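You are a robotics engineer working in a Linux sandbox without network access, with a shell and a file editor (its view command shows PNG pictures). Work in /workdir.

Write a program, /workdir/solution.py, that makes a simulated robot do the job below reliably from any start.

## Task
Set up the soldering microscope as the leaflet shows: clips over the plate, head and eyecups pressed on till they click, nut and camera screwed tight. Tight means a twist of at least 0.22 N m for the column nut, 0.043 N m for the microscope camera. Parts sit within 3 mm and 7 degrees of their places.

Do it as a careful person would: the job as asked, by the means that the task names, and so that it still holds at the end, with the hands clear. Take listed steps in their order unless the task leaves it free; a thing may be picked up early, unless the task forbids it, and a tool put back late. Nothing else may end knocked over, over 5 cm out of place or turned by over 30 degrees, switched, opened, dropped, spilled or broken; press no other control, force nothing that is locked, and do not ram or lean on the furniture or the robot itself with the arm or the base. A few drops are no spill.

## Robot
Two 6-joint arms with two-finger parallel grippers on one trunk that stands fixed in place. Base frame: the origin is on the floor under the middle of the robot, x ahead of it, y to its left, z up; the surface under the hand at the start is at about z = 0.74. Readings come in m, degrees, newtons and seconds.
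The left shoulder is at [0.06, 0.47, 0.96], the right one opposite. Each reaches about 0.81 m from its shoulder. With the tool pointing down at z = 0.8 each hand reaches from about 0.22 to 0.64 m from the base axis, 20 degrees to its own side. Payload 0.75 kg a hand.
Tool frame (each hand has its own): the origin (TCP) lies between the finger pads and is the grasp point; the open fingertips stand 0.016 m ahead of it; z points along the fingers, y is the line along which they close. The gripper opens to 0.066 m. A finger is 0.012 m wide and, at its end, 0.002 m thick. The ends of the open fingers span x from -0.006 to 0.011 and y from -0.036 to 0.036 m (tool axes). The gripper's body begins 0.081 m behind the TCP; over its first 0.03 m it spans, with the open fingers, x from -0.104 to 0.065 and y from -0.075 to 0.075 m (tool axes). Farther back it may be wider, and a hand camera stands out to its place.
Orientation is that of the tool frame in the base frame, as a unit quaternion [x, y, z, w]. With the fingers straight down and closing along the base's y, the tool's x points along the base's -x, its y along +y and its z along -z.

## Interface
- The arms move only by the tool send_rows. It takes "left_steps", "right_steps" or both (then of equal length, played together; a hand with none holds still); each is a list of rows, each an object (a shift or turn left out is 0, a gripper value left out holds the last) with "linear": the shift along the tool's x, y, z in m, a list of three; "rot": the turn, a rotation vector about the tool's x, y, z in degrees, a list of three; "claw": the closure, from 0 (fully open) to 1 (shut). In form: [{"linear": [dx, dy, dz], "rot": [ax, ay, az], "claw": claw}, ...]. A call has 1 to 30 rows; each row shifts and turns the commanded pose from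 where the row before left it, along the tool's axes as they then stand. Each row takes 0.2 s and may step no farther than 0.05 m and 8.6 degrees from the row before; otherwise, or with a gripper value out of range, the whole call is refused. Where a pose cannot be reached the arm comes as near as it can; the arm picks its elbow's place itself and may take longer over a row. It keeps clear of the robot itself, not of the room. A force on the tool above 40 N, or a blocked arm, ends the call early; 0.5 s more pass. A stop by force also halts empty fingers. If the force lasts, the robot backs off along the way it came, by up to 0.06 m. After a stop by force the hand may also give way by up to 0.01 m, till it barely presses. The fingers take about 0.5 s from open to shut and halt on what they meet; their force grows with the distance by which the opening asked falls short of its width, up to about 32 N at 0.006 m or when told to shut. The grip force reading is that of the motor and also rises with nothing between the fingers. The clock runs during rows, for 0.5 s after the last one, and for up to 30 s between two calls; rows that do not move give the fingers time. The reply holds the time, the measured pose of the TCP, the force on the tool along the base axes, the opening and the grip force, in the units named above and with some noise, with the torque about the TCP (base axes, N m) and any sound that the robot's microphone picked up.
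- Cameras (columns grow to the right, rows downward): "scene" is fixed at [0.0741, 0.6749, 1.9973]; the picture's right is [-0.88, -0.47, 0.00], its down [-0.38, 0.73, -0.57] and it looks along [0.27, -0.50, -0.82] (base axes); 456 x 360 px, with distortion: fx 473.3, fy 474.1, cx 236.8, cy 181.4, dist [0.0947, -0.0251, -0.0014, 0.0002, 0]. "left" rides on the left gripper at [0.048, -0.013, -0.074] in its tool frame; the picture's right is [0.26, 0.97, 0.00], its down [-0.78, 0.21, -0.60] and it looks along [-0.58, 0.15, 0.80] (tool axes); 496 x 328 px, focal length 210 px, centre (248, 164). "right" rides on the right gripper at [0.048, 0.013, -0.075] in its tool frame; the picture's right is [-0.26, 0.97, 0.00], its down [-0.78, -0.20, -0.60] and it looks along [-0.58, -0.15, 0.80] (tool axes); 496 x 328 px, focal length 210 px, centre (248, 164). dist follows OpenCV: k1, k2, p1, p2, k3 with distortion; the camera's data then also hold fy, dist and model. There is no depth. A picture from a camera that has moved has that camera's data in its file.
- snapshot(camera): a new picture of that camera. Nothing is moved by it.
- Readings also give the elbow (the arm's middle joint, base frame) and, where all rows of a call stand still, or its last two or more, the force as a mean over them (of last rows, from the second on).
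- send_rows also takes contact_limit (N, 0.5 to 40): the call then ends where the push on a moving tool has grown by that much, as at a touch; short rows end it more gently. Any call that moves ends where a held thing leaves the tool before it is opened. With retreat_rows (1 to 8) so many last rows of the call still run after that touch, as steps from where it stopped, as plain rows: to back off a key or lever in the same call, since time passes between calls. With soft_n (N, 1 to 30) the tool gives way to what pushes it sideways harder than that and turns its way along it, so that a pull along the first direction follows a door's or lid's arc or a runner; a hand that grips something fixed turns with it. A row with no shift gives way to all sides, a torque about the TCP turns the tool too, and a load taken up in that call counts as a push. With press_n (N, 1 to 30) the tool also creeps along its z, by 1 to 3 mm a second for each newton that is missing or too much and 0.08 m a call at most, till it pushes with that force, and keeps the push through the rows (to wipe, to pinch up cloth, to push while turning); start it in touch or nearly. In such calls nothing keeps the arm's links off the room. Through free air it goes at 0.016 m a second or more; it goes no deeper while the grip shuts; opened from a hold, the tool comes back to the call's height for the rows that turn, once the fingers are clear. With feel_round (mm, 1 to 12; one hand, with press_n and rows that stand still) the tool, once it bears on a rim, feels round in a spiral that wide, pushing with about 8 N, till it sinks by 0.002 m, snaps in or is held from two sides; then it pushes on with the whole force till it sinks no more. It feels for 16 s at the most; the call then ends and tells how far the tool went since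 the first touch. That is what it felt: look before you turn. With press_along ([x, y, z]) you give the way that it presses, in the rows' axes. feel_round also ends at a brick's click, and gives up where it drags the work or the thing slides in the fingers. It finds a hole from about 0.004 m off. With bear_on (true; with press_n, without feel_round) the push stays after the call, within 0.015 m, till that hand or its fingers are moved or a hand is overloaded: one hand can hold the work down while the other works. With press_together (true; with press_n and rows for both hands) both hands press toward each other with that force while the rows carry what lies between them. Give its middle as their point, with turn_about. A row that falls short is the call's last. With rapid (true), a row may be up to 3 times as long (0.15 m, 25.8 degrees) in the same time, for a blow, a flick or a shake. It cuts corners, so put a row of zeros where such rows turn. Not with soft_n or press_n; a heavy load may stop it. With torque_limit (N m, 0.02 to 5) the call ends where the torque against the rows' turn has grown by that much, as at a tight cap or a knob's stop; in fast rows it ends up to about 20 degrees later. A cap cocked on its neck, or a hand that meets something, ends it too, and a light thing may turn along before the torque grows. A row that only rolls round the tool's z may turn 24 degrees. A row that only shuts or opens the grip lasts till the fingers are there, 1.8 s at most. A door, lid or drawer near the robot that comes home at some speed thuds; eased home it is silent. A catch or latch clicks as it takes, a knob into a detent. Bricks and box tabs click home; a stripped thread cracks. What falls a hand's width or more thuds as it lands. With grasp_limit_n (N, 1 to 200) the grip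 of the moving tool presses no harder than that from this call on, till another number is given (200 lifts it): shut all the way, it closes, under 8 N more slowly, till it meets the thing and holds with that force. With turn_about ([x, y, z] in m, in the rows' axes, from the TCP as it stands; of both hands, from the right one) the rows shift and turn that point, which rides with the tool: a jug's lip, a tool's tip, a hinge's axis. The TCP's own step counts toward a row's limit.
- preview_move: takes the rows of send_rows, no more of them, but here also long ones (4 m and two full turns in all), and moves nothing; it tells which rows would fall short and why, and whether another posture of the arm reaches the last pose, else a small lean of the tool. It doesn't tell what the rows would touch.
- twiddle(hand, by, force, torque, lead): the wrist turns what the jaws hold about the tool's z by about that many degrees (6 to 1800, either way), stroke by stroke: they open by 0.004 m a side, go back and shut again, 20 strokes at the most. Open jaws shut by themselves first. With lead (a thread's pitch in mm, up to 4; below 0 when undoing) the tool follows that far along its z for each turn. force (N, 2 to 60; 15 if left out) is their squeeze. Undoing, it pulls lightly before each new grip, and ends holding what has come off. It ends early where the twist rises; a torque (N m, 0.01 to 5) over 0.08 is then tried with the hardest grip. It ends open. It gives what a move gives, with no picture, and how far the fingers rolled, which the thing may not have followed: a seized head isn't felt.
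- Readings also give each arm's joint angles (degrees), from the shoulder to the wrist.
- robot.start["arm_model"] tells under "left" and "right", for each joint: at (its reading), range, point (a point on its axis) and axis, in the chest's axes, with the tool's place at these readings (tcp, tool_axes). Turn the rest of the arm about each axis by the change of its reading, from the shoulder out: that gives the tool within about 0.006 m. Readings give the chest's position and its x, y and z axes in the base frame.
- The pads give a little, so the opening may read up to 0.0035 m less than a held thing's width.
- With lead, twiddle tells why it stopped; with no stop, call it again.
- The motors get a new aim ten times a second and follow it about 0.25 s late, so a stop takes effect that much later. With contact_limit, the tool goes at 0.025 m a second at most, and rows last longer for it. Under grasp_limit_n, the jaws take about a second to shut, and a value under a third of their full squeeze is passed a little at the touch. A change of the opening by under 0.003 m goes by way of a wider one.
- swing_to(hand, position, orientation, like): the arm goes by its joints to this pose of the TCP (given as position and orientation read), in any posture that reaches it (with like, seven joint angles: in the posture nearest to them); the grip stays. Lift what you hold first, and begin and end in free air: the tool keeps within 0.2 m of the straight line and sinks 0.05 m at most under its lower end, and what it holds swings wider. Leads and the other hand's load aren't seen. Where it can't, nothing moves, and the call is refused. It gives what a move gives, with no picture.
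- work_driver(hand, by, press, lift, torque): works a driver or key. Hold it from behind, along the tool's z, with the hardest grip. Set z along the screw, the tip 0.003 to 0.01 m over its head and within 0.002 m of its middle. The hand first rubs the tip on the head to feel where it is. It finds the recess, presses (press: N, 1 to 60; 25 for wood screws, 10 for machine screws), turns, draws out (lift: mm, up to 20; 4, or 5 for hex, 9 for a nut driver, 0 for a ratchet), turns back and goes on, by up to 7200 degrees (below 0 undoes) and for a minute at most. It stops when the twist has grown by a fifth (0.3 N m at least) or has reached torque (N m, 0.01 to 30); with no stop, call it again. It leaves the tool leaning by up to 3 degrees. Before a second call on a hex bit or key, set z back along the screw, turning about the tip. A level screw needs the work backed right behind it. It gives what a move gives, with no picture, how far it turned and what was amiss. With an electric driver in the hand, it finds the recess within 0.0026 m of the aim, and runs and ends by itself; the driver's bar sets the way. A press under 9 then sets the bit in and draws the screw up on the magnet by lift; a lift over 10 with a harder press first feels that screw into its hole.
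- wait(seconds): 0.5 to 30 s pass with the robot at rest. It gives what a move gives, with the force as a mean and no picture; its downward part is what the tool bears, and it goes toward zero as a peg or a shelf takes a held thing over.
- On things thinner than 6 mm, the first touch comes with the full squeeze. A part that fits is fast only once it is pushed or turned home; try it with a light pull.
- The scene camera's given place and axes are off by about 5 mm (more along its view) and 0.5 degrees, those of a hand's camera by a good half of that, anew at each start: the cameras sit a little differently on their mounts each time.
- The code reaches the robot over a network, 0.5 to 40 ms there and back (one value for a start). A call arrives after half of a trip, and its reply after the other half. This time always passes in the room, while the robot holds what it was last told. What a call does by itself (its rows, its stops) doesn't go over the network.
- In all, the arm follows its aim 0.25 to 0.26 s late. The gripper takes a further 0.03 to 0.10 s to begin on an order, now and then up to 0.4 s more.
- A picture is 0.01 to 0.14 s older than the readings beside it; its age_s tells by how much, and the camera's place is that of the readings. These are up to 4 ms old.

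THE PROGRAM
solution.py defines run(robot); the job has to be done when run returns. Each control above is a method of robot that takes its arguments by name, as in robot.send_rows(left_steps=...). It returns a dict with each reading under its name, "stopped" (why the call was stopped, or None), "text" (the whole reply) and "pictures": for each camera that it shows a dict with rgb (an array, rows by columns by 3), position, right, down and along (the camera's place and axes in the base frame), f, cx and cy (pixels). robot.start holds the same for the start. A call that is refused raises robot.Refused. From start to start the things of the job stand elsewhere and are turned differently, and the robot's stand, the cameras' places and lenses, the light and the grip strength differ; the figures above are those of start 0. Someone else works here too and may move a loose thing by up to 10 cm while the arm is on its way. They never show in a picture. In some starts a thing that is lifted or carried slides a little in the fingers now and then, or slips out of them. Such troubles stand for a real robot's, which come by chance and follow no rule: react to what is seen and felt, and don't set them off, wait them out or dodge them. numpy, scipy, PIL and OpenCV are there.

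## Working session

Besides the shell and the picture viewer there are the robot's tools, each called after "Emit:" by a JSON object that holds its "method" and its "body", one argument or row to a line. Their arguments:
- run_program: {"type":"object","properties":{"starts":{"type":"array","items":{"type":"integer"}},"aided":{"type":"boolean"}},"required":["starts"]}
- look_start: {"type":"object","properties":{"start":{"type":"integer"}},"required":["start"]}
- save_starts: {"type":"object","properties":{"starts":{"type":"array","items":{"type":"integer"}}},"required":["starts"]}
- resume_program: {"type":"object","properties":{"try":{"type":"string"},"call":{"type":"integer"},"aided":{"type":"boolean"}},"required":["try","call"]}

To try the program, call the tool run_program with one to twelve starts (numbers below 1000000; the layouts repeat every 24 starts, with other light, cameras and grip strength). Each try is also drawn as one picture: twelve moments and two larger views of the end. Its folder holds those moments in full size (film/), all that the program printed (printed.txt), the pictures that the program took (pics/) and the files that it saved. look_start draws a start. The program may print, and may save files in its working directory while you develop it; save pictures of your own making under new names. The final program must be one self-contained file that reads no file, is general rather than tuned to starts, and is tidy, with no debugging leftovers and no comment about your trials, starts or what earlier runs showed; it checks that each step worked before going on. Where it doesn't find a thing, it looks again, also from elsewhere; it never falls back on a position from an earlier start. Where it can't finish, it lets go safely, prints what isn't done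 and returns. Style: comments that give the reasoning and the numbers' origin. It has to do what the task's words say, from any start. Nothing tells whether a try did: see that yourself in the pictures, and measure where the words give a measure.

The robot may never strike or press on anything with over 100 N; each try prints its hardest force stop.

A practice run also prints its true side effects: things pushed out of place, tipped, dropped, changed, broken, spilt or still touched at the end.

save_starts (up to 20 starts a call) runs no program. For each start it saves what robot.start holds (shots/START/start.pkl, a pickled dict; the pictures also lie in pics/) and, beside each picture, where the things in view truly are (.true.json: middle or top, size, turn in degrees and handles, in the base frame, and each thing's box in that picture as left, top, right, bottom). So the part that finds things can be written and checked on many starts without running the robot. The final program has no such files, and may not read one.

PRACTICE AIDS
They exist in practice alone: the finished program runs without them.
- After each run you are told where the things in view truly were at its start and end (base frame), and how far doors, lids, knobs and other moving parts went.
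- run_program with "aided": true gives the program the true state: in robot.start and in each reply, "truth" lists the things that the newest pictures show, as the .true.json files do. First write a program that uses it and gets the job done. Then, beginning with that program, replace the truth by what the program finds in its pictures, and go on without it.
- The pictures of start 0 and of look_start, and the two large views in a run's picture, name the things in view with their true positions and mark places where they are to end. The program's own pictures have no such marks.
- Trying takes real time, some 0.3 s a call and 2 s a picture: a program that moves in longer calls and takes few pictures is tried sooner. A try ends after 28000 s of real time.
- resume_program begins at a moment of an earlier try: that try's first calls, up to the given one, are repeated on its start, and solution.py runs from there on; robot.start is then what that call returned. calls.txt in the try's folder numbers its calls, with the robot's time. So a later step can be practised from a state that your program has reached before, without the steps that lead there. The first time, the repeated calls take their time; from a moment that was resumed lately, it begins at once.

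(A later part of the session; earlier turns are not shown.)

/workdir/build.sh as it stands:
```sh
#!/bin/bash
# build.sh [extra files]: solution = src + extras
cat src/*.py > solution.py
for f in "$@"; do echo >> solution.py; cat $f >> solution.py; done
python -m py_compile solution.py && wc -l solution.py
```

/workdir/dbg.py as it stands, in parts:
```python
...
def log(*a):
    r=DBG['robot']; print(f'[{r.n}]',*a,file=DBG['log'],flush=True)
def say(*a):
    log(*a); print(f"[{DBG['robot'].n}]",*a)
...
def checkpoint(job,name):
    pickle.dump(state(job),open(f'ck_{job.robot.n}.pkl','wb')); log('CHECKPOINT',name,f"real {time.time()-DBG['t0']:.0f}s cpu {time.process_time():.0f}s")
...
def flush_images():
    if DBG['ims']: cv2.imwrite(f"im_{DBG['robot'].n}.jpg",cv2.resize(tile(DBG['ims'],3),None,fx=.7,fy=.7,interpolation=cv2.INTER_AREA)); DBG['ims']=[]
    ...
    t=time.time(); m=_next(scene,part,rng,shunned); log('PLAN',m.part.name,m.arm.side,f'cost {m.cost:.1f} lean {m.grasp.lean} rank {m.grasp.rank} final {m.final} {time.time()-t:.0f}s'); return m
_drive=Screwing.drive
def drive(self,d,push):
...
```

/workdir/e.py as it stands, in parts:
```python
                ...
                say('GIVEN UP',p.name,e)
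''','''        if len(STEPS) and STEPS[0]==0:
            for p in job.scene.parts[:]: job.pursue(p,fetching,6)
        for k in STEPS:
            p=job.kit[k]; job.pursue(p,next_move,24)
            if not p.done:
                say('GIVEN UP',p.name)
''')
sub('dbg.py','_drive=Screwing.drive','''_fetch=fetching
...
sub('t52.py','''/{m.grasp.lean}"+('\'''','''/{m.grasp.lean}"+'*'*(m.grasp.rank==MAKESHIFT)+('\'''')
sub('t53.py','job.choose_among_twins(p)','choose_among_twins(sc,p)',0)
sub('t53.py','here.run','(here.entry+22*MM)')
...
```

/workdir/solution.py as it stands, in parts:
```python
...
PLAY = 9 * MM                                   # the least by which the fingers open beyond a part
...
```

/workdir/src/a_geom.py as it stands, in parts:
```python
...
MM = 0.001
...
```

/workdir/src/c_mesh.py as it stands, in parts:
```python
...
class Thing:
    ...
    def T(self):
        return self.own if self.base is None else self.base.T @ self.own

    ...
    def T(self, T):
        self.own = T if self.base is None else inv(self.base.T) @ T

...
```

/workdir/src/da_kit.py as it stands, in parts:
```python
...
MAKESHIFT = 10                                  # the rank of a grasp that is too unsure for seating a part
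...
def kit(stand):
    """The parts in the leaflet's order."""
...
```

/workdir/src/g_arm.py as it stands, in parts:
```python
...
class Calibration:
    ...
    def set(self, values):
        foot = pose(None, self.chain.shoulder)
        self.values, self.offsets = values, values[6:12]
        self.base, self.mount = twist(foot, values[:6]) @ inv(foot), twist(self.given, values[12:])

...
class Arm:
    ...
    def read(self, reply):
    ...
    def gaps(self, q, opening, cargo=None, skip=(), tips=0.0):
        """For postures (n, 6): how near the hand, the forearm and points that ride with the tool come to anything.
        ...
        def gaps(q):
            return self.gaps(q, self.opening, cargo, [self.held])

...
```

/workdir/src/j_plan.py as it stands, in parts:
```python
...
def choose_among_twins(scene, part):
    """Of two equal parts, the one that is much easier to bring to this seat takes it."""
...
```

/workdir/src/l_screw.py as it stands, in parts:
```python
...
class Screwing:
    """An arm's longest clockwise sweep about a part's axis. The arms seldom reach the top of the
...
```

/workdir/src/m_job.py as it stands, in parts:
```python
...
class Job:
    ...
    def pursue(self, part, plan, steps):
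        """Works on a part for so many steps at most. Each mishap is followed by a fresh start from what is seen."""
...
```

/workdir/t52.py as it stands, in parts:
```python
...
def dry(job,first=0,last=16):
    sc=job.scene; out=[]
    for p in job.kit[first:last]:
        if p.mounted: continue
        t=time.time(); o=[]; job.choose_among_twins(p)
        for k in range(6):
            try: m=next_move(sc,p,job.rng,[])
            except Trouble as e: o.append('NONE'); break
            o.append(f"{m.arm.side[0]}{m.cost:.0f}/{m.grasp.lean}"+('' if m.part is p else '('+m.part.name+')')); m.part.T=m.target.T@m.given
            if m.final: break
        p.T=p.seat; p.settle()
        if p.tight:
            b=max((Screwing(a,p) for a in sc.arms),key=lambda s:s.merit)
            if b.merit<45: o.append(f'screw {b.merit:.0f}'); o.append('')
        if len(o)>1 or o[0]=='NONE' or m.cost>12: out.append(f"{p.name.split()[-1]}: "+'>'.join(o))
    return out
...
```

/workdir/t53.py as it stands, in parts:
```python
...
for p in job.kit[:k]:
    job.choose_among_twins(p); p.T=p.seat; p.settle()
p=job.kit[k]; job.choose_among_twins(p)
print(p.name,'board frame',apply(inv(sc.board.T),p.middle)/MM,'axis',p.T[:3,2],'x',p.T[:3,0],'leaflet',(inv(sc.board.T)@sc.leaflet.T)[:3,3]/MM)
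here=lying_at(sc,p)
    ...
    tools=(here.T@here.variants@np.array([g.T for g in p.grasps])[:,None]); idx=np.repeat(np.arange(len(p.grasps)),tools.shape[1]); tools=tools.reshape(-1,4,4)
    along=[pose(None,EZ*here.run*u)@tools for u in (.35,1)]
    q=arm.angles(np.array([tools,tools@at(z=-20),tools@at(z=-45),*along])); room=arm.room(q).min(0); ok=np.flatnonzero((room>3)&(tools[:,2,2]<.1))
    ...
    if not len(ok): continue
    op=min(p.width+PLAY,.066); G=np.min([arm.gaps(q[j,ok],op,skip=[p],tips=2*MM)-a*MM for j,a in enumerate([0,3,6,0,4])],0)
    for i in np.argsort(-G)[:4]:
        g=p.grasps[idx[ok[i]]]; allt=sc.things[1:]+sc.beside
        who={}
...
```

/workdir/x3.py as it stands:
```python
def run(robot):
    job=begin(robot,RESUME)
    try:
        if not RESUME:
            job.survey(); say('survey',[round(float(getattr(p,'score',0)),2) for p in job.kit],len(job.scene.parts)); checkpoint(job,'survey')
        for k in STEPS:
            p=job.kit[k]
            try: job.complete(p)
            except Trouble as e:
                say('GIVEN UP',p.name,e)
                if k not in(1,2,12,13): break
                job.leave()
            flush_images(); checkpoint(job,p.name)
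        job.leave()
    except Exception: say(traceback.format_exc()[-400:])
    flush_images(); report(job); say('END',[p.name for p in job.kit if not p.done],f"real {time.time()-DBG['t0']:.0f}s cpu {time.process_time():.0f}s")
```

```bash
cd /workdir; cat src/k_skills.py src/l_screw.py
```

```text
# ---------------------------------------------------------------- taking a part up

class Lost(Trouble):
    """A part is not where it was believed to be."""


def observe(arm, loose, earlier=(), slid=1.0, reaches=(5, 3, 2)):
    """Takes a picture and fits the camera, the loose things and the held part to it; `slid` scales how far
    that part may have moved in the fingers. Returns the view and the share of edges found of each thing."""
    scene, view, part = arm.scene, arm.look(), arm.held
    # Work shifts the stand on the board and swings the focus arm on its column, each with all that it bears.
    bases = {scene.stand: information(scene.stand.T, (0.3, 0.3, 0.01), (0.01, 0.01, 0.15))}
    bases.update({thing: information(thing.T, 0.05, (0.03, 0.03, 0.3)) for thing in scene.parts if thing.shape is ARM and thing.mounted})
    view.info, loose = view.info / 2, {**bases, **loose}
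    if part is not None:
        in_hand = Thing(part.shape, inv(arm.cal.mount) @ arm.hold)
        view.near.append(in_hand)
        # The pads fix it across them, and it turns most easily about the line between them.
        loose[in_hand] = information(inv(arm.cal.mount), (slid, 0.4, slid), (0.5 + 0.7 * slid, 2.5 * slid, 0.5 + 0.7 * slid),
                                     in_hand.T[:3, :3] @ arm.grasp.pinch)
    marks = scene.marks + [thing for thing in scene.parts if thing.mounted]
    found = fit([*earlier, view], [thing for thing in scene.things if thing is not part], loose, marks, reaches)
    arm.local = view.T @ inv(arm.cal.tool(view.q) @ arm.cal.mount)
    if part is not None:
        arm.hold, found[part] = arm.cal.mount @ in_hand.T, found[in_hand]
        part.T = arm.tool() @ arm.hold
    return view, found


def forget(scene, part):
    scene.parts.remove(part)
    part.fasten(None)


def lose(scene, part, how):
    forget(scene, part)
    return Lost(f"the {part.name} {how}")


def sight(arm, part, shift_mm, turn_deg, reaches, earlier=()):
    """Fits a part that may be off by so much: along its lie, across it and upright. Returns the view and the share of its edges found."""
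    doubt = information(turn(EZ, heading(part.T[:3, 2])), shift_mm, turn_deg, part.T[:3, :3] @ part.shape.middle)
    view, found = observe(arm, {part: doubt}, earlier, reaches=reaches)
    return view, found[part][0]


def likely_poses(part, scene):
    """Where a loose part may be and how far off, the likeliest first. Looks from one side tell little of height and tilt,
    least of all for a clip, whose end mirrors the table; so what lies about flat is first taken to lie quite flat."""
    near, flat, clip = (7, 4, 2, 2), levelled(part, scene), part.shape is CLIP
    options = [(part.T, 2, (5, 1.5, 5) if clip else 5, near), (part.T, 6, 12, (16, 10, 5, 3, 2))]
    off = difference(flat @ pose(None, part.shape.middle), part.T @ pose(None, part.shape.middle))
    if abs(off[2]) < 4 * MM and np.linalg.norm(off[3:]) < (20 if clip else 6) * DEG and not np.ptp(scene.ground(apply(flat, part.skin))):
        rolls = abs(flat[2, 2]) < 0.5 and not clip
        options.insert(0, (flat, (2.5, 2.5, 0.4), (5 if rolls else 0.7, 0.7, 5), near))
    return options


def locate(arm, part, earlier=()):
    """Refines a part's pose from near by, or finds that it has gone. A mounted one can only turn and rise."""
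    if part.mounted:
        part.settle(part.offset()[1])
        view, share = sight(arm, part, 1, (1, 1, 12), (10, 6, 3, 2))
        if share < 0.3:
            raise Trouble(f"the {part.name} does not show where it should")
        return view
    before, results = part.T, []
    for part.T, *doubt in likely_poses(part, arm.scene):
        view, share = sight(arm, part, *doubt, earlier)
        results.append((share - 0.04 * len(results), part.T, arm.local, view))
        if share > 0.58:
            break
    share, part.T, arm.local, view = max(results, key=lambda result: result[0])
    if share < 0.42:
        part.T = before
        raise lose(arm.scene, part, "is not where it was")
    if part.shape is ZOOM:
        repoint(part, pointer_votes(part, [*earlier, view], arm.scene), 0.15)
    return view


def repoint(part, votes, lead):
    """Turns a part to where its leaf or key shows clearly, and by some lead better than about where it was thought."""
    if votes.max() > max(0.28, votes[[-1, 0, 1]].max() + lead):
        part.T = part.T @ turn(EZ, 2 * votes.argmax())


def inspect(arm, part, rng):
    """Measures the direction of a seated part's leaf or key, which shows well only from above."""
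    scene, spot = arm.scene, apply(part.T, POINTERS[part.shape][1].middle)
    q = outlooks(arm, np.tile(spot, (1500, 1)), rng.uniform(0.11, 0.17, 1500), rng)
    q = q[arm.gaps(q, arm.opening) > 18 * MM]
    rays = unit((arm.cal.tool(q) @ arm.cal.mount)[:, :3, 3] - spot)
    in_view = scene.clearance(spot + rays[:, None] * np.arange(12, 100, 8)[:, None] * MM, 0) > 2 * MM
    merit, votes = in_view + rays[:, 2] - 0.1 * np.abs(q - arm.q).max(1), np.zeros(180)
    for _ in range(min(4, len(q))):
        best = merit.argmax()
        merit -= (rays @ rays[best]) ** 30
        try:
            arm.travel(q[best])
        except NoWay:
            continue
        votes += pointer_votes(part, [observe(arm, {})[0]], scene)
        if votes.max() > 0.4:
            break
    repoint(part, votes, -1)


def is_seated(arm, part, rng):
    """Whether a part that was let go sits in its place. One picture tells little of depth and tilt, so a
    free fit that strays still counts if the part fits the picture about as well in its seat, or has clicked."""
    height = part.short if part.tight else 0
    freely = sight(arm, part, 2, 4, (7, 4, 2, 2))[1]
    seen, (aside, up, tilt, _) = part.T, part.offset()
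    part.settle(height)
    if not (freely > 0.45 and aside < 2.5 * MM and abs(up - height) < 2.5 * MM and tilt < 5):
        if sight(arm, part, 0.8, (1, 1, 3), (4, 2, 2))[1] < max(freely - 0.2, 0.4) and not part.clicked:
            part.fasten(None)
            part.T = seen
            locate(arm, part)
            return False
        part.settle(height)
    if part.shape in POINTERS:
        # Nothing holds a clip to its direction; a key that has missed its slot is 20 degrees off at least.
        inspect(arm, part, rng)
        if abs(part.offset()[3]) > (3.5 if part.shape is CLIP else 12):
            part.fasten(None)
        else:
            part.settle()
    return part.mounted


def widest_opening(arm, part, tools):
    """How far the fingers can be open at these poses without coming much nearer to the part's neighbours, and the gap then left."""
    q, openings = arm.angles(np.array(tools)), np.minimum(arm.grasp.span + np.array([60, 24, 16, 12, 9]) * MM, arm.WIDEST)
    if np.isnan(q).any():
        raise NoWay(f"the {arm.side} arm does not reach the {part.name}")
    gaps = np.array([arm.gaps(q, opening, skip=[part], tips=2 * MM).min() for opening in openings])
    return openings[np.argmax(gaps >= min(gaps.max() - 0.5 * MM, 8 * MM))], gaps.max()


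def close_in(arm, part, aim, opening=None):
    """Brings the open fingers round a part, to the pose that `aim` gives for where it is seen."""
    def tool(back):
        tips = apply(aim(), hand_balls(arm.grasp.span)[:, :3])
        low = (tips[:, 2] - arm.scene.ground(tips)).min()
        return moved(aim(), max(1 * MM - low, 0) * EZ) @ at(z=-back)

    def look(*earlier):
        planned = apply(part.T, part.skin)
        view = locate(arm, part, earlier)
        if np.linalg.norm(apply(part.T, part.skin) - planned, axis=1).max() > 9 * MM and not (earlier and part.mounted):
            raise Trouble(f"the {part.name} lies otherwise than it seemed to")
        return view

    wide = opening or widest_opening(arm, part, [tool(45), tool(20)])[0]
    if wide < arm.opening - 3 * MM:
        arm.grip(wide)
    arm.travel(tool(45))
    if wide > arm.opening + 3 * MM:
        arm.grip(wide)
    first = look()
    arm.engaged = part
    arm.line(tool(20), 8 * MM)
    look(first)
    if not opening:
        opening, gap = widest_opening(arm, part, [tool(10), aim()])
        if gap < 0.5 * MM:
            raise Trouble(f"there is no room for the fingers beside the {part.name}")
        opening = min(opening, arm.grasp.span + 24 * MM)
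    if opening < arm.opening - 3 * MM:
        arm.grip(opening)
    arm.reach(tool(8), 5 * MM)
    miss = arm.reach(tool(0), 3 * MM)
    above = arm.tool()[2, 3] - tool(0)[2, 3]
    if miss > 2 * MM and 0 < above < 2 * MM:            # a fingertip drags on the ground: once more, a little higher
        arm.line(moved(arm.tool(), 3 * MM * EZ), 3 * MM, free=False)
        miss = arm.reach(moved(tool(0), (above + 0.7 * MM) * EZ), 3 * MM)
    if miss > 3.5 * MM:
        raise Trouble(f"the fingers do not get round the {part.name}")


def withdraw(arm):
    """Opens the fingers and backs them away from a part."""
    part, here = arm.engaged, arm.tool()
    opening = min(widest_opening(arm, part, [here])[0], arm.grasp.span + 16 * MM)
    arm.held = None
    if arm.opening < opening - 2 * MM:
        arm.grip(opening)
    arm.slack.forget(1)
    arm.engaged = None
    arm.retreat(here @ at(z=-12), 4 * MM, free=False)
    arm.retreat(here @ at(z=-40), 12 * MM)


def take(arm, part, grasp):
    """Grasps a part and lifts it clear."""
    arm.grasp = grasp
    close_in(arm, part, lambda: part.T @ grasp.T)
    # Closing centres the part between the pads and squares it to them; along them it stays as it was.
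    seen = difference(inv(arm.tool()) @ part.T @ pose(None, grasp.pinch), inv(grasp.T) @ pose(None, grasp.pinch))
    hold = twist(inv(grasp.T) @ pose(None, grasp.pinch), seen * [1, 0, 1, 0, 1, 0]) @ pose(None, -grasp.pinch)
    arm.grip(0)
    if not grasp.least < arm.opening < grasp.width + 2.5 * MM:
        raise Trouble(f"the fingers missed the {part.name}")
    if grasp.rank == MAKESHIFT and arm.opening < part.width + MM:       # a square that was taken askew has swung flat
        hold = hold @ turn(EZ, wrap(grasp.side, 90))
    arm.held, arm.hold, arm.source, arm.retried = part, hold, part.T, 0
    arm.slack.forget(1)
    lift_clear(arm)
    check_hold(arm, {}, 1.5)


def lift_clear(arm):
    """Draws the held part out of its seat, or up from the bench and from what holds it there."""
    part = arm.held
    aside, up, tilt, _ = part.offset()
    if aside < 8 * MM and tilt < 20 and -5 * MM < up < part.entry + 10 * MM:
        arm.retreat(moved(arm.tool(), (part.entry + 20 * MM - up) * part.seat[:3, 2]), 5 * MM, free=False)
    elif apply(part.T, part.skin)[:, 2].min() < TABLE_Z + 35 * MM:
        arm.hoist(30 * MM)


def check_hold(arm, loose, slid):
    """Makes sure that the part is still in the fingers, and measures how."""
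    part, hold = arm.held, arm.hold
    poses_before = {thing: thing.T for thing in loose}
    if arm.opening > max(arm.grasp.least - 2 * MM, MM):
        for scale, reaches in ((slid, (6, 3, 2)), (5, (20, 12, 6, 3, 2))):
            arm.hold = hold
            for thing, T in poses_before.items():
                thing.T = T
            if observe(arm, loose, slid=scale, reaches=reaches)[1][part][0] > 0.45:
                return
        arm.hold = hold
        return
    arm.held = arm.engaged = None
    raise lose(arm.scene, part, "slipped out of the fingers")


# ---------------------------------------------------------------- putting it in its place

class Placing:
    """A held part on its way into a seat or onto a rest. Heights are measured from there along the way in."""

    def __init__(self, arm, site, final):
        self.arm, self.part, self.site, self.final = arm, arm.held, site, final
        self.parent = self.part.parent if final else arm.scene.stand
        self.entry, self.short = site.entry, self.part.short * final
        costs = site.rate(arm, site.T @ site.variants @ inv(arm.hold), arm.grasp.span)
        if costs.min() == np.inf:
            raise NoWay(f"as it is held, the {self.part.name} cannot be put there")
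        self.on_parent = inv(self.parent.T) @ site.T @ site.variants[costs.argmin()]
        self.way_on_parent = self.parent.T[:3, :3].T @ site.way

    @property
    def goal(self):
        return self.parent.T @ self.on_parent

    @property
    def way(self):
        return self.parent.T[:3, :3] @ self.way_on_parent

    @property
    def height(self):
        return (self.part.T[:3, 3] - self.goal[:3, 3]) @ self.way

    def tool(self, height, aside=(0, 0), spin=0):
        return moved(self.goal @ shift(*aside) @ turn(EZ, spin), height * self.way) @ inv(self.arm.hold)

    def look(self, slid):
        """Higher up, the play of the seats below adds up; the part that takes this one is fitted within that play."""
        parent, loose = self.parent, {}
        if parent.shape not in (STAND, ARM):
            parent.settle()
            loose = {parent: information(parent.T, (0.7, 0.7, 0.4), (0.4, 0.4, 1), parent.T[:3, :3] @ parent.shape.middle)}
        check_hold(self.arm, loose, slid)

    def approach(self):
        self.arm.travel(self.tool(self.entry + 22 * MM))
        self.look(1.5)
        self.arm.line(self.tool(self.entry + 9 * MM), 5 * MM)
        self.look(0.5)

    def touch(self):
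        self.arm.line(self.tool(self.entry + 3.5 * MM), 2.5 * MM)
        self.arm.line(self.tool(self.entry - 5.5 * MM), 2 * MM, free=False)

    def enter(self):
        """Lowers the part past the seat's mouth. On the rim it is stirred; if that fails, it is lifted and aimed anew."""
        arm, inside = self.arm, max(self.entry - 2.8 * MM, self.short + 1.0 * MM)
        for attempt in range(5):
            self.touch()
            if self.height > inside:
                self.stir(3 + attempt / 2, (2 + attempt / 2) * MM)
            if self.height < inside:
                return
            arm.line(self.tool(self.entry + 9 * MM), 4 * MM, free=False)
            self.look(1)
        raise Trouble(f"the {self.part.name} does not go in")

    def lower(self):
        """Slides the part down until it stops; a key finds its slot by a twist to and fro."""
        arm = self.arm
        if self.height > self.short + 14 * MM:
            arm.line(self.tool(self.short + 9 * MM), 8 * MM, free=False)
        arm.line(self.tool(self.short - 3 * MM), 3 * MM, free=False)
        for attempt in range(4):
            self.look(0.7)
            if self.height < self.short + np.clip(self.entry / 5, 2 * MM, 4 * MM):
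                return
            self.stir(3 + attempt, (1 + attempt) * MM, 0 if self.part.round else 3 + attempt)
            arm.line(self.tool(max(self.height - 9 * MM, self.short - 3 * MM)), 3 * MM, free=False)
        raise Trouble(f"the {self.part.name} sticks")

    def stir(self, newtons, radius, spin=0.0, turns=2):
        """Presses while the hand circles about the aim and twists to and fro; the soft arm lets the seat guide the part."""
        u = np.arange(1, 7 * turns + 2) / (7 * turns + 1)
        swell, angle = np.minimum(1, 2.5 * np.sin(np.pi * u)), 2 * np.pi * turns * u
        path = self.arm.angles(np.array([self.tool(self.height, k * radius * np.array([np.cos(a), np.sin(a)]), k * spin * np.sin(1.5 * a))
                                         for k, a in zip(swell, angle)]))
        if np.isnan(path).any():
            raise NoWay(f"the {self.arm.side} arm does not reach that far")
        self.arm.play(path, push=self.arm.torque(path, -newtons * self.way, np.zeros(3)), free=False)

    def press(self):
        """Presses harder and harder until the catch is heard. The force's line meets that between the pads,
        or the part would swing about it; and each step takes back what the soft wrist has strayed, or it would tip the part."""
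        arm, start, strayed = self.arm, self.arm.tool(), 0
        across = unit(np.cross(start[:3, 1], self.part.T[:3, :3] @ arm.grasp.pinch))
        way = self.way - (self.way @ across) * across
        for newtons in (5, 9, 13, 16, 19, 21, 23, 24):
            astray = arm.q - arm.angles(moved(start, (arm.tool() - start)[:3, 3] @ self.way * self.way))
            if self.part.clicked or not np.linalg.norm(arm.chain.jacobian(arm.q)[:3] @ astray) < 8 * MM:
                return
            strayed, path = strayed + astray, np.tile(arm.q, (6, 1))
            arm.play(path, arm.torque(path, -newtons * way, np.zeros(3)) - STIFFNESS * (strayed + astray), free=False)

    def click(self):
        """Sets the part on its catch, squares it there and presses it home."""
        arm, part = self.arm, self.part
        for attempt in range(3):
            self.touch()
            self.look(0.7)
            for _ in range(3):
                on_rim = self.height > self.entry - 1.3 * MM
                if part.clicked or not on_rim and abs(part.offset()[3]) < 2:
                    break
                self.stir(2, 2 * MM * on_rim, turns=1 + on_rim)
                self.look(2)
            if not part.clicked:
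                self.stir(2, 0, turns=1)
            self.press()
            self.stir(1, 0, turns=1)
            self.look(1.5)
            if part.clicked or self.height < 0.8 * MM:
                return
            arm.line(self.tool(self.entry + 9 * MM), 4 * MM, free=False)
            self.look(1.5)
        raise Trouble(f"the {part.name} does not click")


# ---------------------------------------------------------------- screwing

SPIN_LEVER = 9 * MM             # the adapter spins in its port at a twist of about this times the push on it


class Screwing:
    """An arm's longest clockwise sweep about a part's axis. The arms seldom reach the top of the
    microscope with an upright hand, so the hand leans and goes round on a cone."""

    def __init__(self, arm, part):
        self.arm, self.part, self.merit = arm, part, 0
        self.angle, self.running, self.proofs = None, [], 0     # where the hand is, the twists of running down, signs of tightness
        self.opening = min(2 * np.linalg.norm(part.skin[:, :2], axis=1).max() + 12 * MM, arm.WIDEST)
        angles, outward = np.arange(360, -360, -5), pose(None, 4 * MM * unit(part.T[:3, 3] - arm.chain.shoulder))
        for grasp in part.grasps:
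            if abs(grasp.lean) > 50 or grasp.rank:
                continue
            tools = self.frame @ turns(EZ, angles[:72]) @ grasp.T
            q = arm.angles(np.array([outward @ tools, tools @ at(z=-45), shift(z=-part.offset()[1]) @ tools]))
            good = arm.room(q).min(0) > 6
            good[good] = arm.gaps(q[2, good], self.opening, skip=[part, part.parent]) > 4 * MM
            good, q = np.tile(good, 2), np.tile(q[2], (2, 1))
            first = 0
            for k in range(1, len(angles)):
                if not (good[k - 1] and good[k]) or np.abs(q[k] - q[k - 1]).max() > 20 * DEG:
                    first = k
                # A square is turned by whole quarters, with 10 degrees to spare.
                length = min(angles[first] - angles[k], 200)
                length = length * (length >= 40) if part.round else max(length - 10, 0) // 90 * 90
                if length / (1 + abs(grasp.lean) / 25) > self.merit:
                    self.merit, self.grasp = length / (1 + abs(grasp.lean) / 25), grasp
                    self.first, self.last = angles[k] + length + 10 * (not part.round), angles[k] + 5 * (not part.round)

    @property
    def frame(self):
        return pose(self.part.seat[:3, :3], self.part.T[:3, 3])

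    @property
    def start(self):
        """Where the fingers take hold; on a square that is at two flats."""
        return self.first - (0 if self.part.round else (self.first - self.part.offset()[3]) % 90)

    def tool(self, angle):
        return self.frame @ turn(EZ, angle) @ self.grasp.T

    def sweep(self, end, push=None):
        """Goes round to an angle, with open fingers, or with shut ones and a push downward."""
        arm, angles = self.arm, np.linspace(self.angle, end, int(abs(end - self.angle) / 8) + 2)[1:]
        path = arm.angles(np.array([shift(z=0 if push is None else -MM) @ self.tool(angle) for angle in angles]))
        if np.isnan(path).any():
            raise NoWay(f"the {arm.side} arm does not reach round the {self.part.name}")
        arm.play(path, -(push or 0) * arm.chain.jacobian(path)[:, 2], free=push is None)
        self.angle = end

    def drive(self, degrees, push):
        """Turns the gripped part clockwise, no farther than the sweep goes. Returns the twist on it in N m."""
        arm, part, end = self.arm, self.part, max(self.angle - degrees, self.last)
        if arm.opening < part.width - 6 * MM:
            raise Trouble(f"the fingers lost the {part.name}")
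        part.T = part.T @ turn(EZ, end - self.angle)
        self.sweep(end, push)
        lever = arm.tool()[:3, 3] - part.T[:3, 3]
        return arm.reply[arm.side + "_moment"][2] + np.cross(lever, arm.reply[arm.side + "_wrist_force"])[2]

    def wrench(self):
        """A stroke on the nut. Once down, its twist grows by 0.02 N m a degree, and at about twice the twist asked for
        the loose stand turns along; so the steps get short near the end, and shorter when the twist has begun to rise.
        The joints' friction, read while running down, is taken off."""
        part, rise = self.part, 0
        self.arm.grip(0, newtons=20)
        while self.angle > self.last and self.proofs < 3:
            far = part.offset()[1] > 2 * MM and not self.proofs
            twist_read = self.drive(4 if rise > 0.1 else 30 if far else 10, 0)
            rise = twist_read - np.median(self.running + [0.08] * 3)
            self.running += [twist_read] * int(rise < 0.1)
            self.proofs += int(rise > 1.25 * part.tight) + 2 * int(rise > 1.8 * part.tight)

    def clutch(self):
        """A stroke on the camera. Once it is home, the adapter spins along under it. A push, built up over the first
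        strokes, makes that take three times the twist asked for; it shows as a rise over the twist of running down."""
        part, twists = self.part, []
        push = min(4 + len(self.running), 3 * part.tight / SPIN_LEVER)
        self.arm.grip(0, newtons=1.5 * push)
        while self.angle > self.last:
            twists.append(self.drive(32, push))
        self.running.append(np.mean(twists))
        refused = len(self.running) > 10 and self.running[-1] > min(self.running) + 1.5 * part.tight
        self.proofs = self.proofs + 2 if refused else 0

    def work(self):
        """Turns the part, stroke by stroke, until it is down and has proved tight."""
        arm, part = self.arm, self.part
        arm.grasp = self.grasp
        close_in(arm, part, lambda: self.tool(self.start), self.opening)
        self.angle = self.start
        # The nut has seven turns to go and the camera three; a few more are granted.
        for count in range(int((11 if part.round else 7) * 360 / (self.first - self.last))):
            self.wrench() if part.round else self.clutch()
            arm.grip(self.opening)
            if part.round or count % 2 == 0 or self.proofs:
                locate(arm, part)
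            if self.proofs >= 3:
                break
            self.sweep(self.start)
            if np.linalg.norm(arm.tool()[:3, 3] - self.tool(self.start)[:3, 3]) > 2 * MM:
                arm.line(self.tool(self.start), 3 * MM)
        withdraw(arm)
        if self.proofs < 3 or part.offset()[1] > 2.5 * MM:
            raise Trouble(f"the {part.name} does not come tight")


def screw_home(scene, part):
    screwing = max((Screwing(arm, part) for arm in scene.arms), key=lambda one: one.merit)
    if not screwing.merit:
        raise NoWay(f"no hand can turn the {part.name}")
    scene.use(screwing.arm)
    screwing.work()
    part.settle()
    part.done = True
```

```bash
cd /workdir; cat ed.py | head -30; python - <<'EOF'
import re
s=open('x3.py').read()
a=s.index("        for k in STEPS:"); b=s.index("            flush_images(); checkpoint(job,p.name)")
s=s[:a]+'''        if len(STEPS) and STEPS[0]==0:
            for p in job.scene.parts[:]: job.pursue(p,fetching,6)
            checkpoint(job,'fetched')
        for k in STEPS:
            p=job.kit[k]; job.pursue(p,next_move,24)
            if not p.done: say('GIVEN UP',p.name); break
'''+s[b:]
open('x3.py','w').write(s)
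s=open('dbg.py').read()
s=s.replace("_drive=Screwing.drive","""_fetching=fetching
def fetching(scene,part,rng,shunned):
    t=time.time(); m=_fetching(scene,part,rng,shunned)
    if m: log('PLAN fetch',m.part.name,m.arm.side,f'cost {m.cost:.1f} lean {m.grasp.lean} rank {m.grasp.rank} {time.time()-t:.0f}s')
    return m
_drive=Screwing.drive""")
open('dbg.py','w').write(s)
s=open('t52.py').read()
s=s.replace("; job.choose_among_twins(p)","")
s=s.replace("    sc=job.scene; out=[]\n","""    sc=job.scene; out=[]; t=time.time()
    if first==0:
      for p in sc.parts[:]:
        for k in range(3):
            m=fetching(sc,p,job.rng,[])
            if m is None: break
            out.append(f"FETCH {p.name.split()[-1]} {m.arm.side[0]}{m.cost:.0f}/{m.grasp.lean}"+'M'*(m.grasp.rank==MAKESHIFT)); p.T=m.target.T@m.given
      out.append(f'({time.time()-t:.0f}s)')
""")
s=s.replace("""{m.grasp.lean}"+('' if m.part""","""{m.grasp.lean}"+'M'*(m.grasp.rank==MAKESHIFT)+('' if m.part""")
open('t52.py','w').write(s)
s=open('t53.py').read()
s=s.replace("job.choose_among_twins(p)","choose_among_twins(sc,p)").replace("here.run*u","(here.entry+22*MM)*u")
s=s.replace("op=min(p.width+PLAY,.066); G=np.min([arm.gaps(q[j,ok],op,skip=[p],tips=2*MM)-a*MM for j,a in enumerate([0,3,6,0,4])],0)",
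"""OP=np.array([min(p.grasps[i].span+PLAY,.066) for i in idx[ok]]); G=np.zeros(len(ok))
    for op in set(OP): G[OP==op]=np.min([arm.gaps(q[j,ok[OP==op]],op,skip=[p],tips=2*MM)-a*MM for j,a in enumerate([0,3,6,0,4])],0)""")
s=s.replace("g=p.grasps[idx[ok[i]]];","g=p.grasps[idx[ok[i]]]; op=OP[i];")
open('t53.py','w').write(s)
EOF
cat lib.py | head -20; export OMP_NUM_THREADS=1 OPENBLAS_NUM_THREADS=1; ./build.sh; (timeout 560 python t52.py 5 11 14 > /tmp/a.txt 2>&1 &  timeout 560 python t52.py 6 12 0 > /tmp/b.txt 2>&1; wait); cat /tmp/a.txt /tmp/b.txt
```

```text
import glob
def path(f):
    if '/' in f or f.endswith('.py'): return f
    L=[x for x in sorted(glob.glob('/workdir/src/*.py')) if x.split('/')[-1].startswith(f if '_' in f else f+'_')]; assert len(L)==1,(f,L); return L[0]
def sub(f,a,b,n=1):
    f=path(f); s=open(f).read(); assert s.count(a)>=1,(f,a); assert n==0 or s.count(a)==n,(f,a,s.count(a)); open(f,'w').write(s.replace(a,b))
def cut(f,a,b,new=''):
    f=path(f); s=open(f).read(); i=s.index(a); j=s.index(b,i+1) if b else len(s); open(f,'w').write(s[:i]+new+s[j:])
import glob,pickle,sys,json,os
for f in sorted(glob.glob('/workdir/src/*.py')): exec(compile(open(f).read(),f,'exec'))
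np.set_printoptions(precision=2,suppress=True,linewidth=200)
exec(open('/workdir/dbg_common.py').read())
2683 solution.py
5 (5s); clip: l4/-90>l6/50; clip: l8/-120>r6/60>r1/0; arm: NONE; camera: r1/-20>screw 41> [55s]
11 FETCH eyecup l95/40; (7s); clip: l3/-90>l5/-50>r2/20; body: r11/-50>r2/-30 [52s]
14 (6s); clip: l3/-90>l4/45; clip: NONE; collar: l16/-30M>l3/-20; camera: r2/-20>screw 41> [47s]
6 (5s); clip: l5/-105>r5/-50>r0/0; collar: l12/30M>l3/-20; body: r8/120>r5/-75; camera: r1/-20>screw 41> [50s]
12 FETCH eyecup l10/50; (7s); clip: l8/-50>r1/0; camera: r1/-20>screw 41> [39s]
0 (4s); clip: r7/-50>r0/0; spacer: l0/0>r2/30; arm: l2/20>r11/40M>r1/-10 [42s]
```

```bash
cd /workdir; export OMP_NUM_THREADS=1 OPENBLAS_NUM_THREADS=1; (python t53.py 5 4; python t53.py 11 12;python t53.py 11 13) > /tmp/a.txt 2>&1 & (python t53.py 14 2; python t53.py 14 1) > /tmp/b.txt 2>&1; wait; cat /tmp/a.txt /tmp/b.txt; ls runs | tail -30
```

```text
focus arm board frame [225.41  21.71  21.83] axis [0.05 0.01 1.  ] x [-0.99  0.13  0.05] leaflet [169.2  293.34  -3.32]
left dist 0.739 reachable 31 of 176 best room 11.1
   lean -30 rank 2 dir [ 0.45 -0.07 -0.89] room 4.0 gap -12.7 spare -0.4 {'stand': np.float64(-6.7), 'long spacer': np.float64(1.4)}
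   lean 40 rank 0 dir [ 0.6  -0.09 -0.79] room 7.0 gap -16.1 spare -0.4 {'stand': np.float64(-10.1), 'long spacer': np.float64(-3.3)}
   lean -40 rank 0 dir [ 0.6  -0.09 -0.79] room 8.0 gap -20.8 spare -0.3 {'stand': np.float64(-14.8), 'long spacer': np.float64(-0.8)}
   lean 40 rank 1 dir [ 0.6  -0.09 -0.79] room 8.0 gap -20.9 spare -0.4 {'stand': np.float64(-14.9), 'long spacer': np.float64(-2.7)}
right dist 0.755 reachable 0 of 176 best room 2.4
eyecup board frame [177.67  15.55   0.84] axis [-0. -0.  1.] x [ 0.65 -0.76  0.  ] leaflet [204.14 330.81  -2.58]
left dist 0.725 reachable 75 of 1440 best room 9.6
   lean 45 rank 1 dir [ 0.31 -0.63 -0.71] room 5.0 gap -1.5 spare 0.9 {'board': np.float64(7.2), 'leaflet': np.float64(-1.5), 'focus arm': np.float64(2.8)}
   lean -45 rank 1 dir [ 0.31 -0.63 -0.71] room 6.0 gap -1.9 spare 1.0 {'board': np.float64(1.0), 'stand': np.float64(7.7), 'leaflet': np.float64(-1.9), 'focus arm': np.float64(5.7)}
   lean 45 rank 0 dir [ 0.31 -0.63 -0.71] room 5.0 gap -2.8 spare 0.9 {'board': np.float64(5.0), 'stand': np.float64(7.7), 'leaflet': np.float64(-2.8), 'focus arm': np.float64(2.3)}
   lean -40 rank 1 dir [ 0.28 -0.58 -0.77] room 4.0 gap -2.9 spare 1.0 {'leaflet': np.float64(-0.4), 'focus arm': np.float64(1.1)}
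right dist 0.797 reachable 0 of 1440 best room -13.4
eyecup board frame [  34.   -137.99    8.18] axis [0. 0. 1.] x [ 0.61 -0.79 -0.  ] leaflet [204.14 330.81  -2.58]
left dist 0.727 reachable 70 of 1440 best room 9.5
   lean 45 rank 0 dir [ 0.62 -0.33 -0.71] room 5.0 gap -13.8 spare 0.8 {'stand': np.float64(6.0), 'stage clip': np.float64(7.3), 'focus arm': np.float64(-7.5), 'ring light': np.float64(-6.5), 'zoom body': np.float64(-0.3), 'microscope head': np.float64(2.0), 'camera adapter': np.float64(-10.8)}
   lean 45 rank 1 dir [ 0.62 -0.33 -0.71] room 6.0 gap -14.3 spare 0.8 {'focus arm': np.float64(-8.1), 'ring light': np.float64(-7.3), 'zoom body': np.float64(-0.7), 'microscope head': np.float64(2.3), 'camera adapter': np.float64(-11.3)}
   lean 50 rank 1 dir [ 0.67 -0.36 -0.65] room 7.0 gap -15.1 spare 0.9 {'stand': np.float64(-0.9), 'stage clip': np.float64(2.3), 'focus arm': np.float64(-9.1), 'ring light': np.float64(-5.1), 'zoom body': np.float64(-3.1), 'camera adapter': np.float64(-12.0)}
   lean -40 rank 0 dir [ 0.56 -0.3  -0.77] room 4.0 gap -15.5 spare 0.9 {'stand': np.float64(-0.1), 'focus arm': np.float64(-9.5), 'ring light': np.float64(-4.3), 'zoom body': np.float64(2.3), 'microscope head': np.float64(2.9), 'eyepiece': np.float64(5.6), 'camera adapter': np.float64(-10.5)}
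right dist 0.595 reachable 423 of 1440 best room 25.1
   lean 0 rank 1 dir [-0. -0. -1.] room 10.0 gap 13.8 spare 1.1 {}
   lean 0 rank 1 dir [-0. -0. -1.] room 12.0 gap 13.8 spare 1.3 {}
   lean 0 rank 1 dir [-0. -0. -1.] room 11.0 gap 13.8 spare 1.1 {}
   lean 0 rank 1 dir [-0. -0. -1.] room 12.0 gap 13.8 spare 1.3 {}
stage clip board frame [-137.55  203.14    8.45] axis [-0.13  0.99  0.03] x [0.77 0.08 0.63] leaflet [208.39 300.44  -3.29]
left dist 0.393 reachable 329 of 1002 best room 40.0
   lean -50 rank 10 dir [-0.19  0.01 -0.98] room 34.0 gap 0.3 spare 3.7 {'board': np.float64(0.3)}
   lean -60 rank 10 dir [-0.36 -0.01 -0.93] room 40.0 gap 0.2 spare 3.5 {'board': np.float64(0.2)}
   lean -75 rank 10 dir [-0.58 -0.05 -0.81] room 32.0 gap 0.1 spare 3.1 {'board': np.float64(0.1), 'focus arm': np.float64(3.0)}
   lean -135 rank 10 dir [-0.11  0.02 -0.99] room 30.0 gap -0.2 spare 3.9 {'board': np.float64(-0.2)}
right dist 0.728 reachable 22 of 1002 best room 8.9
   lean 135 rank 1 dir [-0.17  0.72 -0.68] room 5.0 gap -7.2 spare 0.9 {'board': np.float64(-3.7), 'stand': np.float64(4.3), 'trunk': np.float64(-3.8)}
   lean -135 rank 1 dir [-0.17  0.72 -0.68] room 5.0 gap -13.6 spare 1.1 {'board': np.float64(-12.5), 'stand': np.float64(-10.6), 'trunk': np.float64(-3.7)}
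   lean 150 rank 1 dir [-0.16  0.87 -0.47] room 5.0 gap -14.5 spare 1.1 {'board': np.float64(-14.5), 'stand': np.float64(-7.0), 'trunk': np.float64(-3.9)}
   lean 150 rank 1 dir [-0.04  0.89 -0.46] room 8.0 gap -24.3 spare 1.3 {'board': np.float64(-16.1), 'stand': np.float64(-0.1), 'trunk': np.float64(-20.0)}
stage clip board frame [-99.1  310.46   5.4 ] axis [-0.96  0.27  0.  ] x [ 0.26  0.96 -0.07] leaflet [208.39 300.44  -3.29]
left dist 0.355 reachable 372 of 1002 best room 44.5
   lean 0 rank 10 dir [-0.02 -0.07 -1.  ] room 20.0 gap 9.4 spare 4.5 {}
   lean 180 rank 10 dir [-0.02 -0.07 -1.  ] room 20.0 gap 9.4 spare 4.5 {}
   lean -90 rank 0 dir [-0.02 -0.07 -1.  ] room 19.0 gap 9.3 spare 4.5 {}
   lean 10 rank 10 dir [ 0.03  0.1  -0.99] room 25.0 gap 9.2 spare 4.4 {}
right dist 0.839 reachable 0 of 1002 best room -99.0
046_start21
047_start16
047_start2
047_start7
047_start8
048_start2
049_start15
049_start20
049_start21
049_start8
050_start1
050_start10
050_start15
050_start17
051_start1
051_start12
051_start5
051_start6
052_start0
052_start11
052_start13
052_start14
052_start18
052_start19
052_start2
052_start22
052_start23
052_start3
052_start4
052_start9
```

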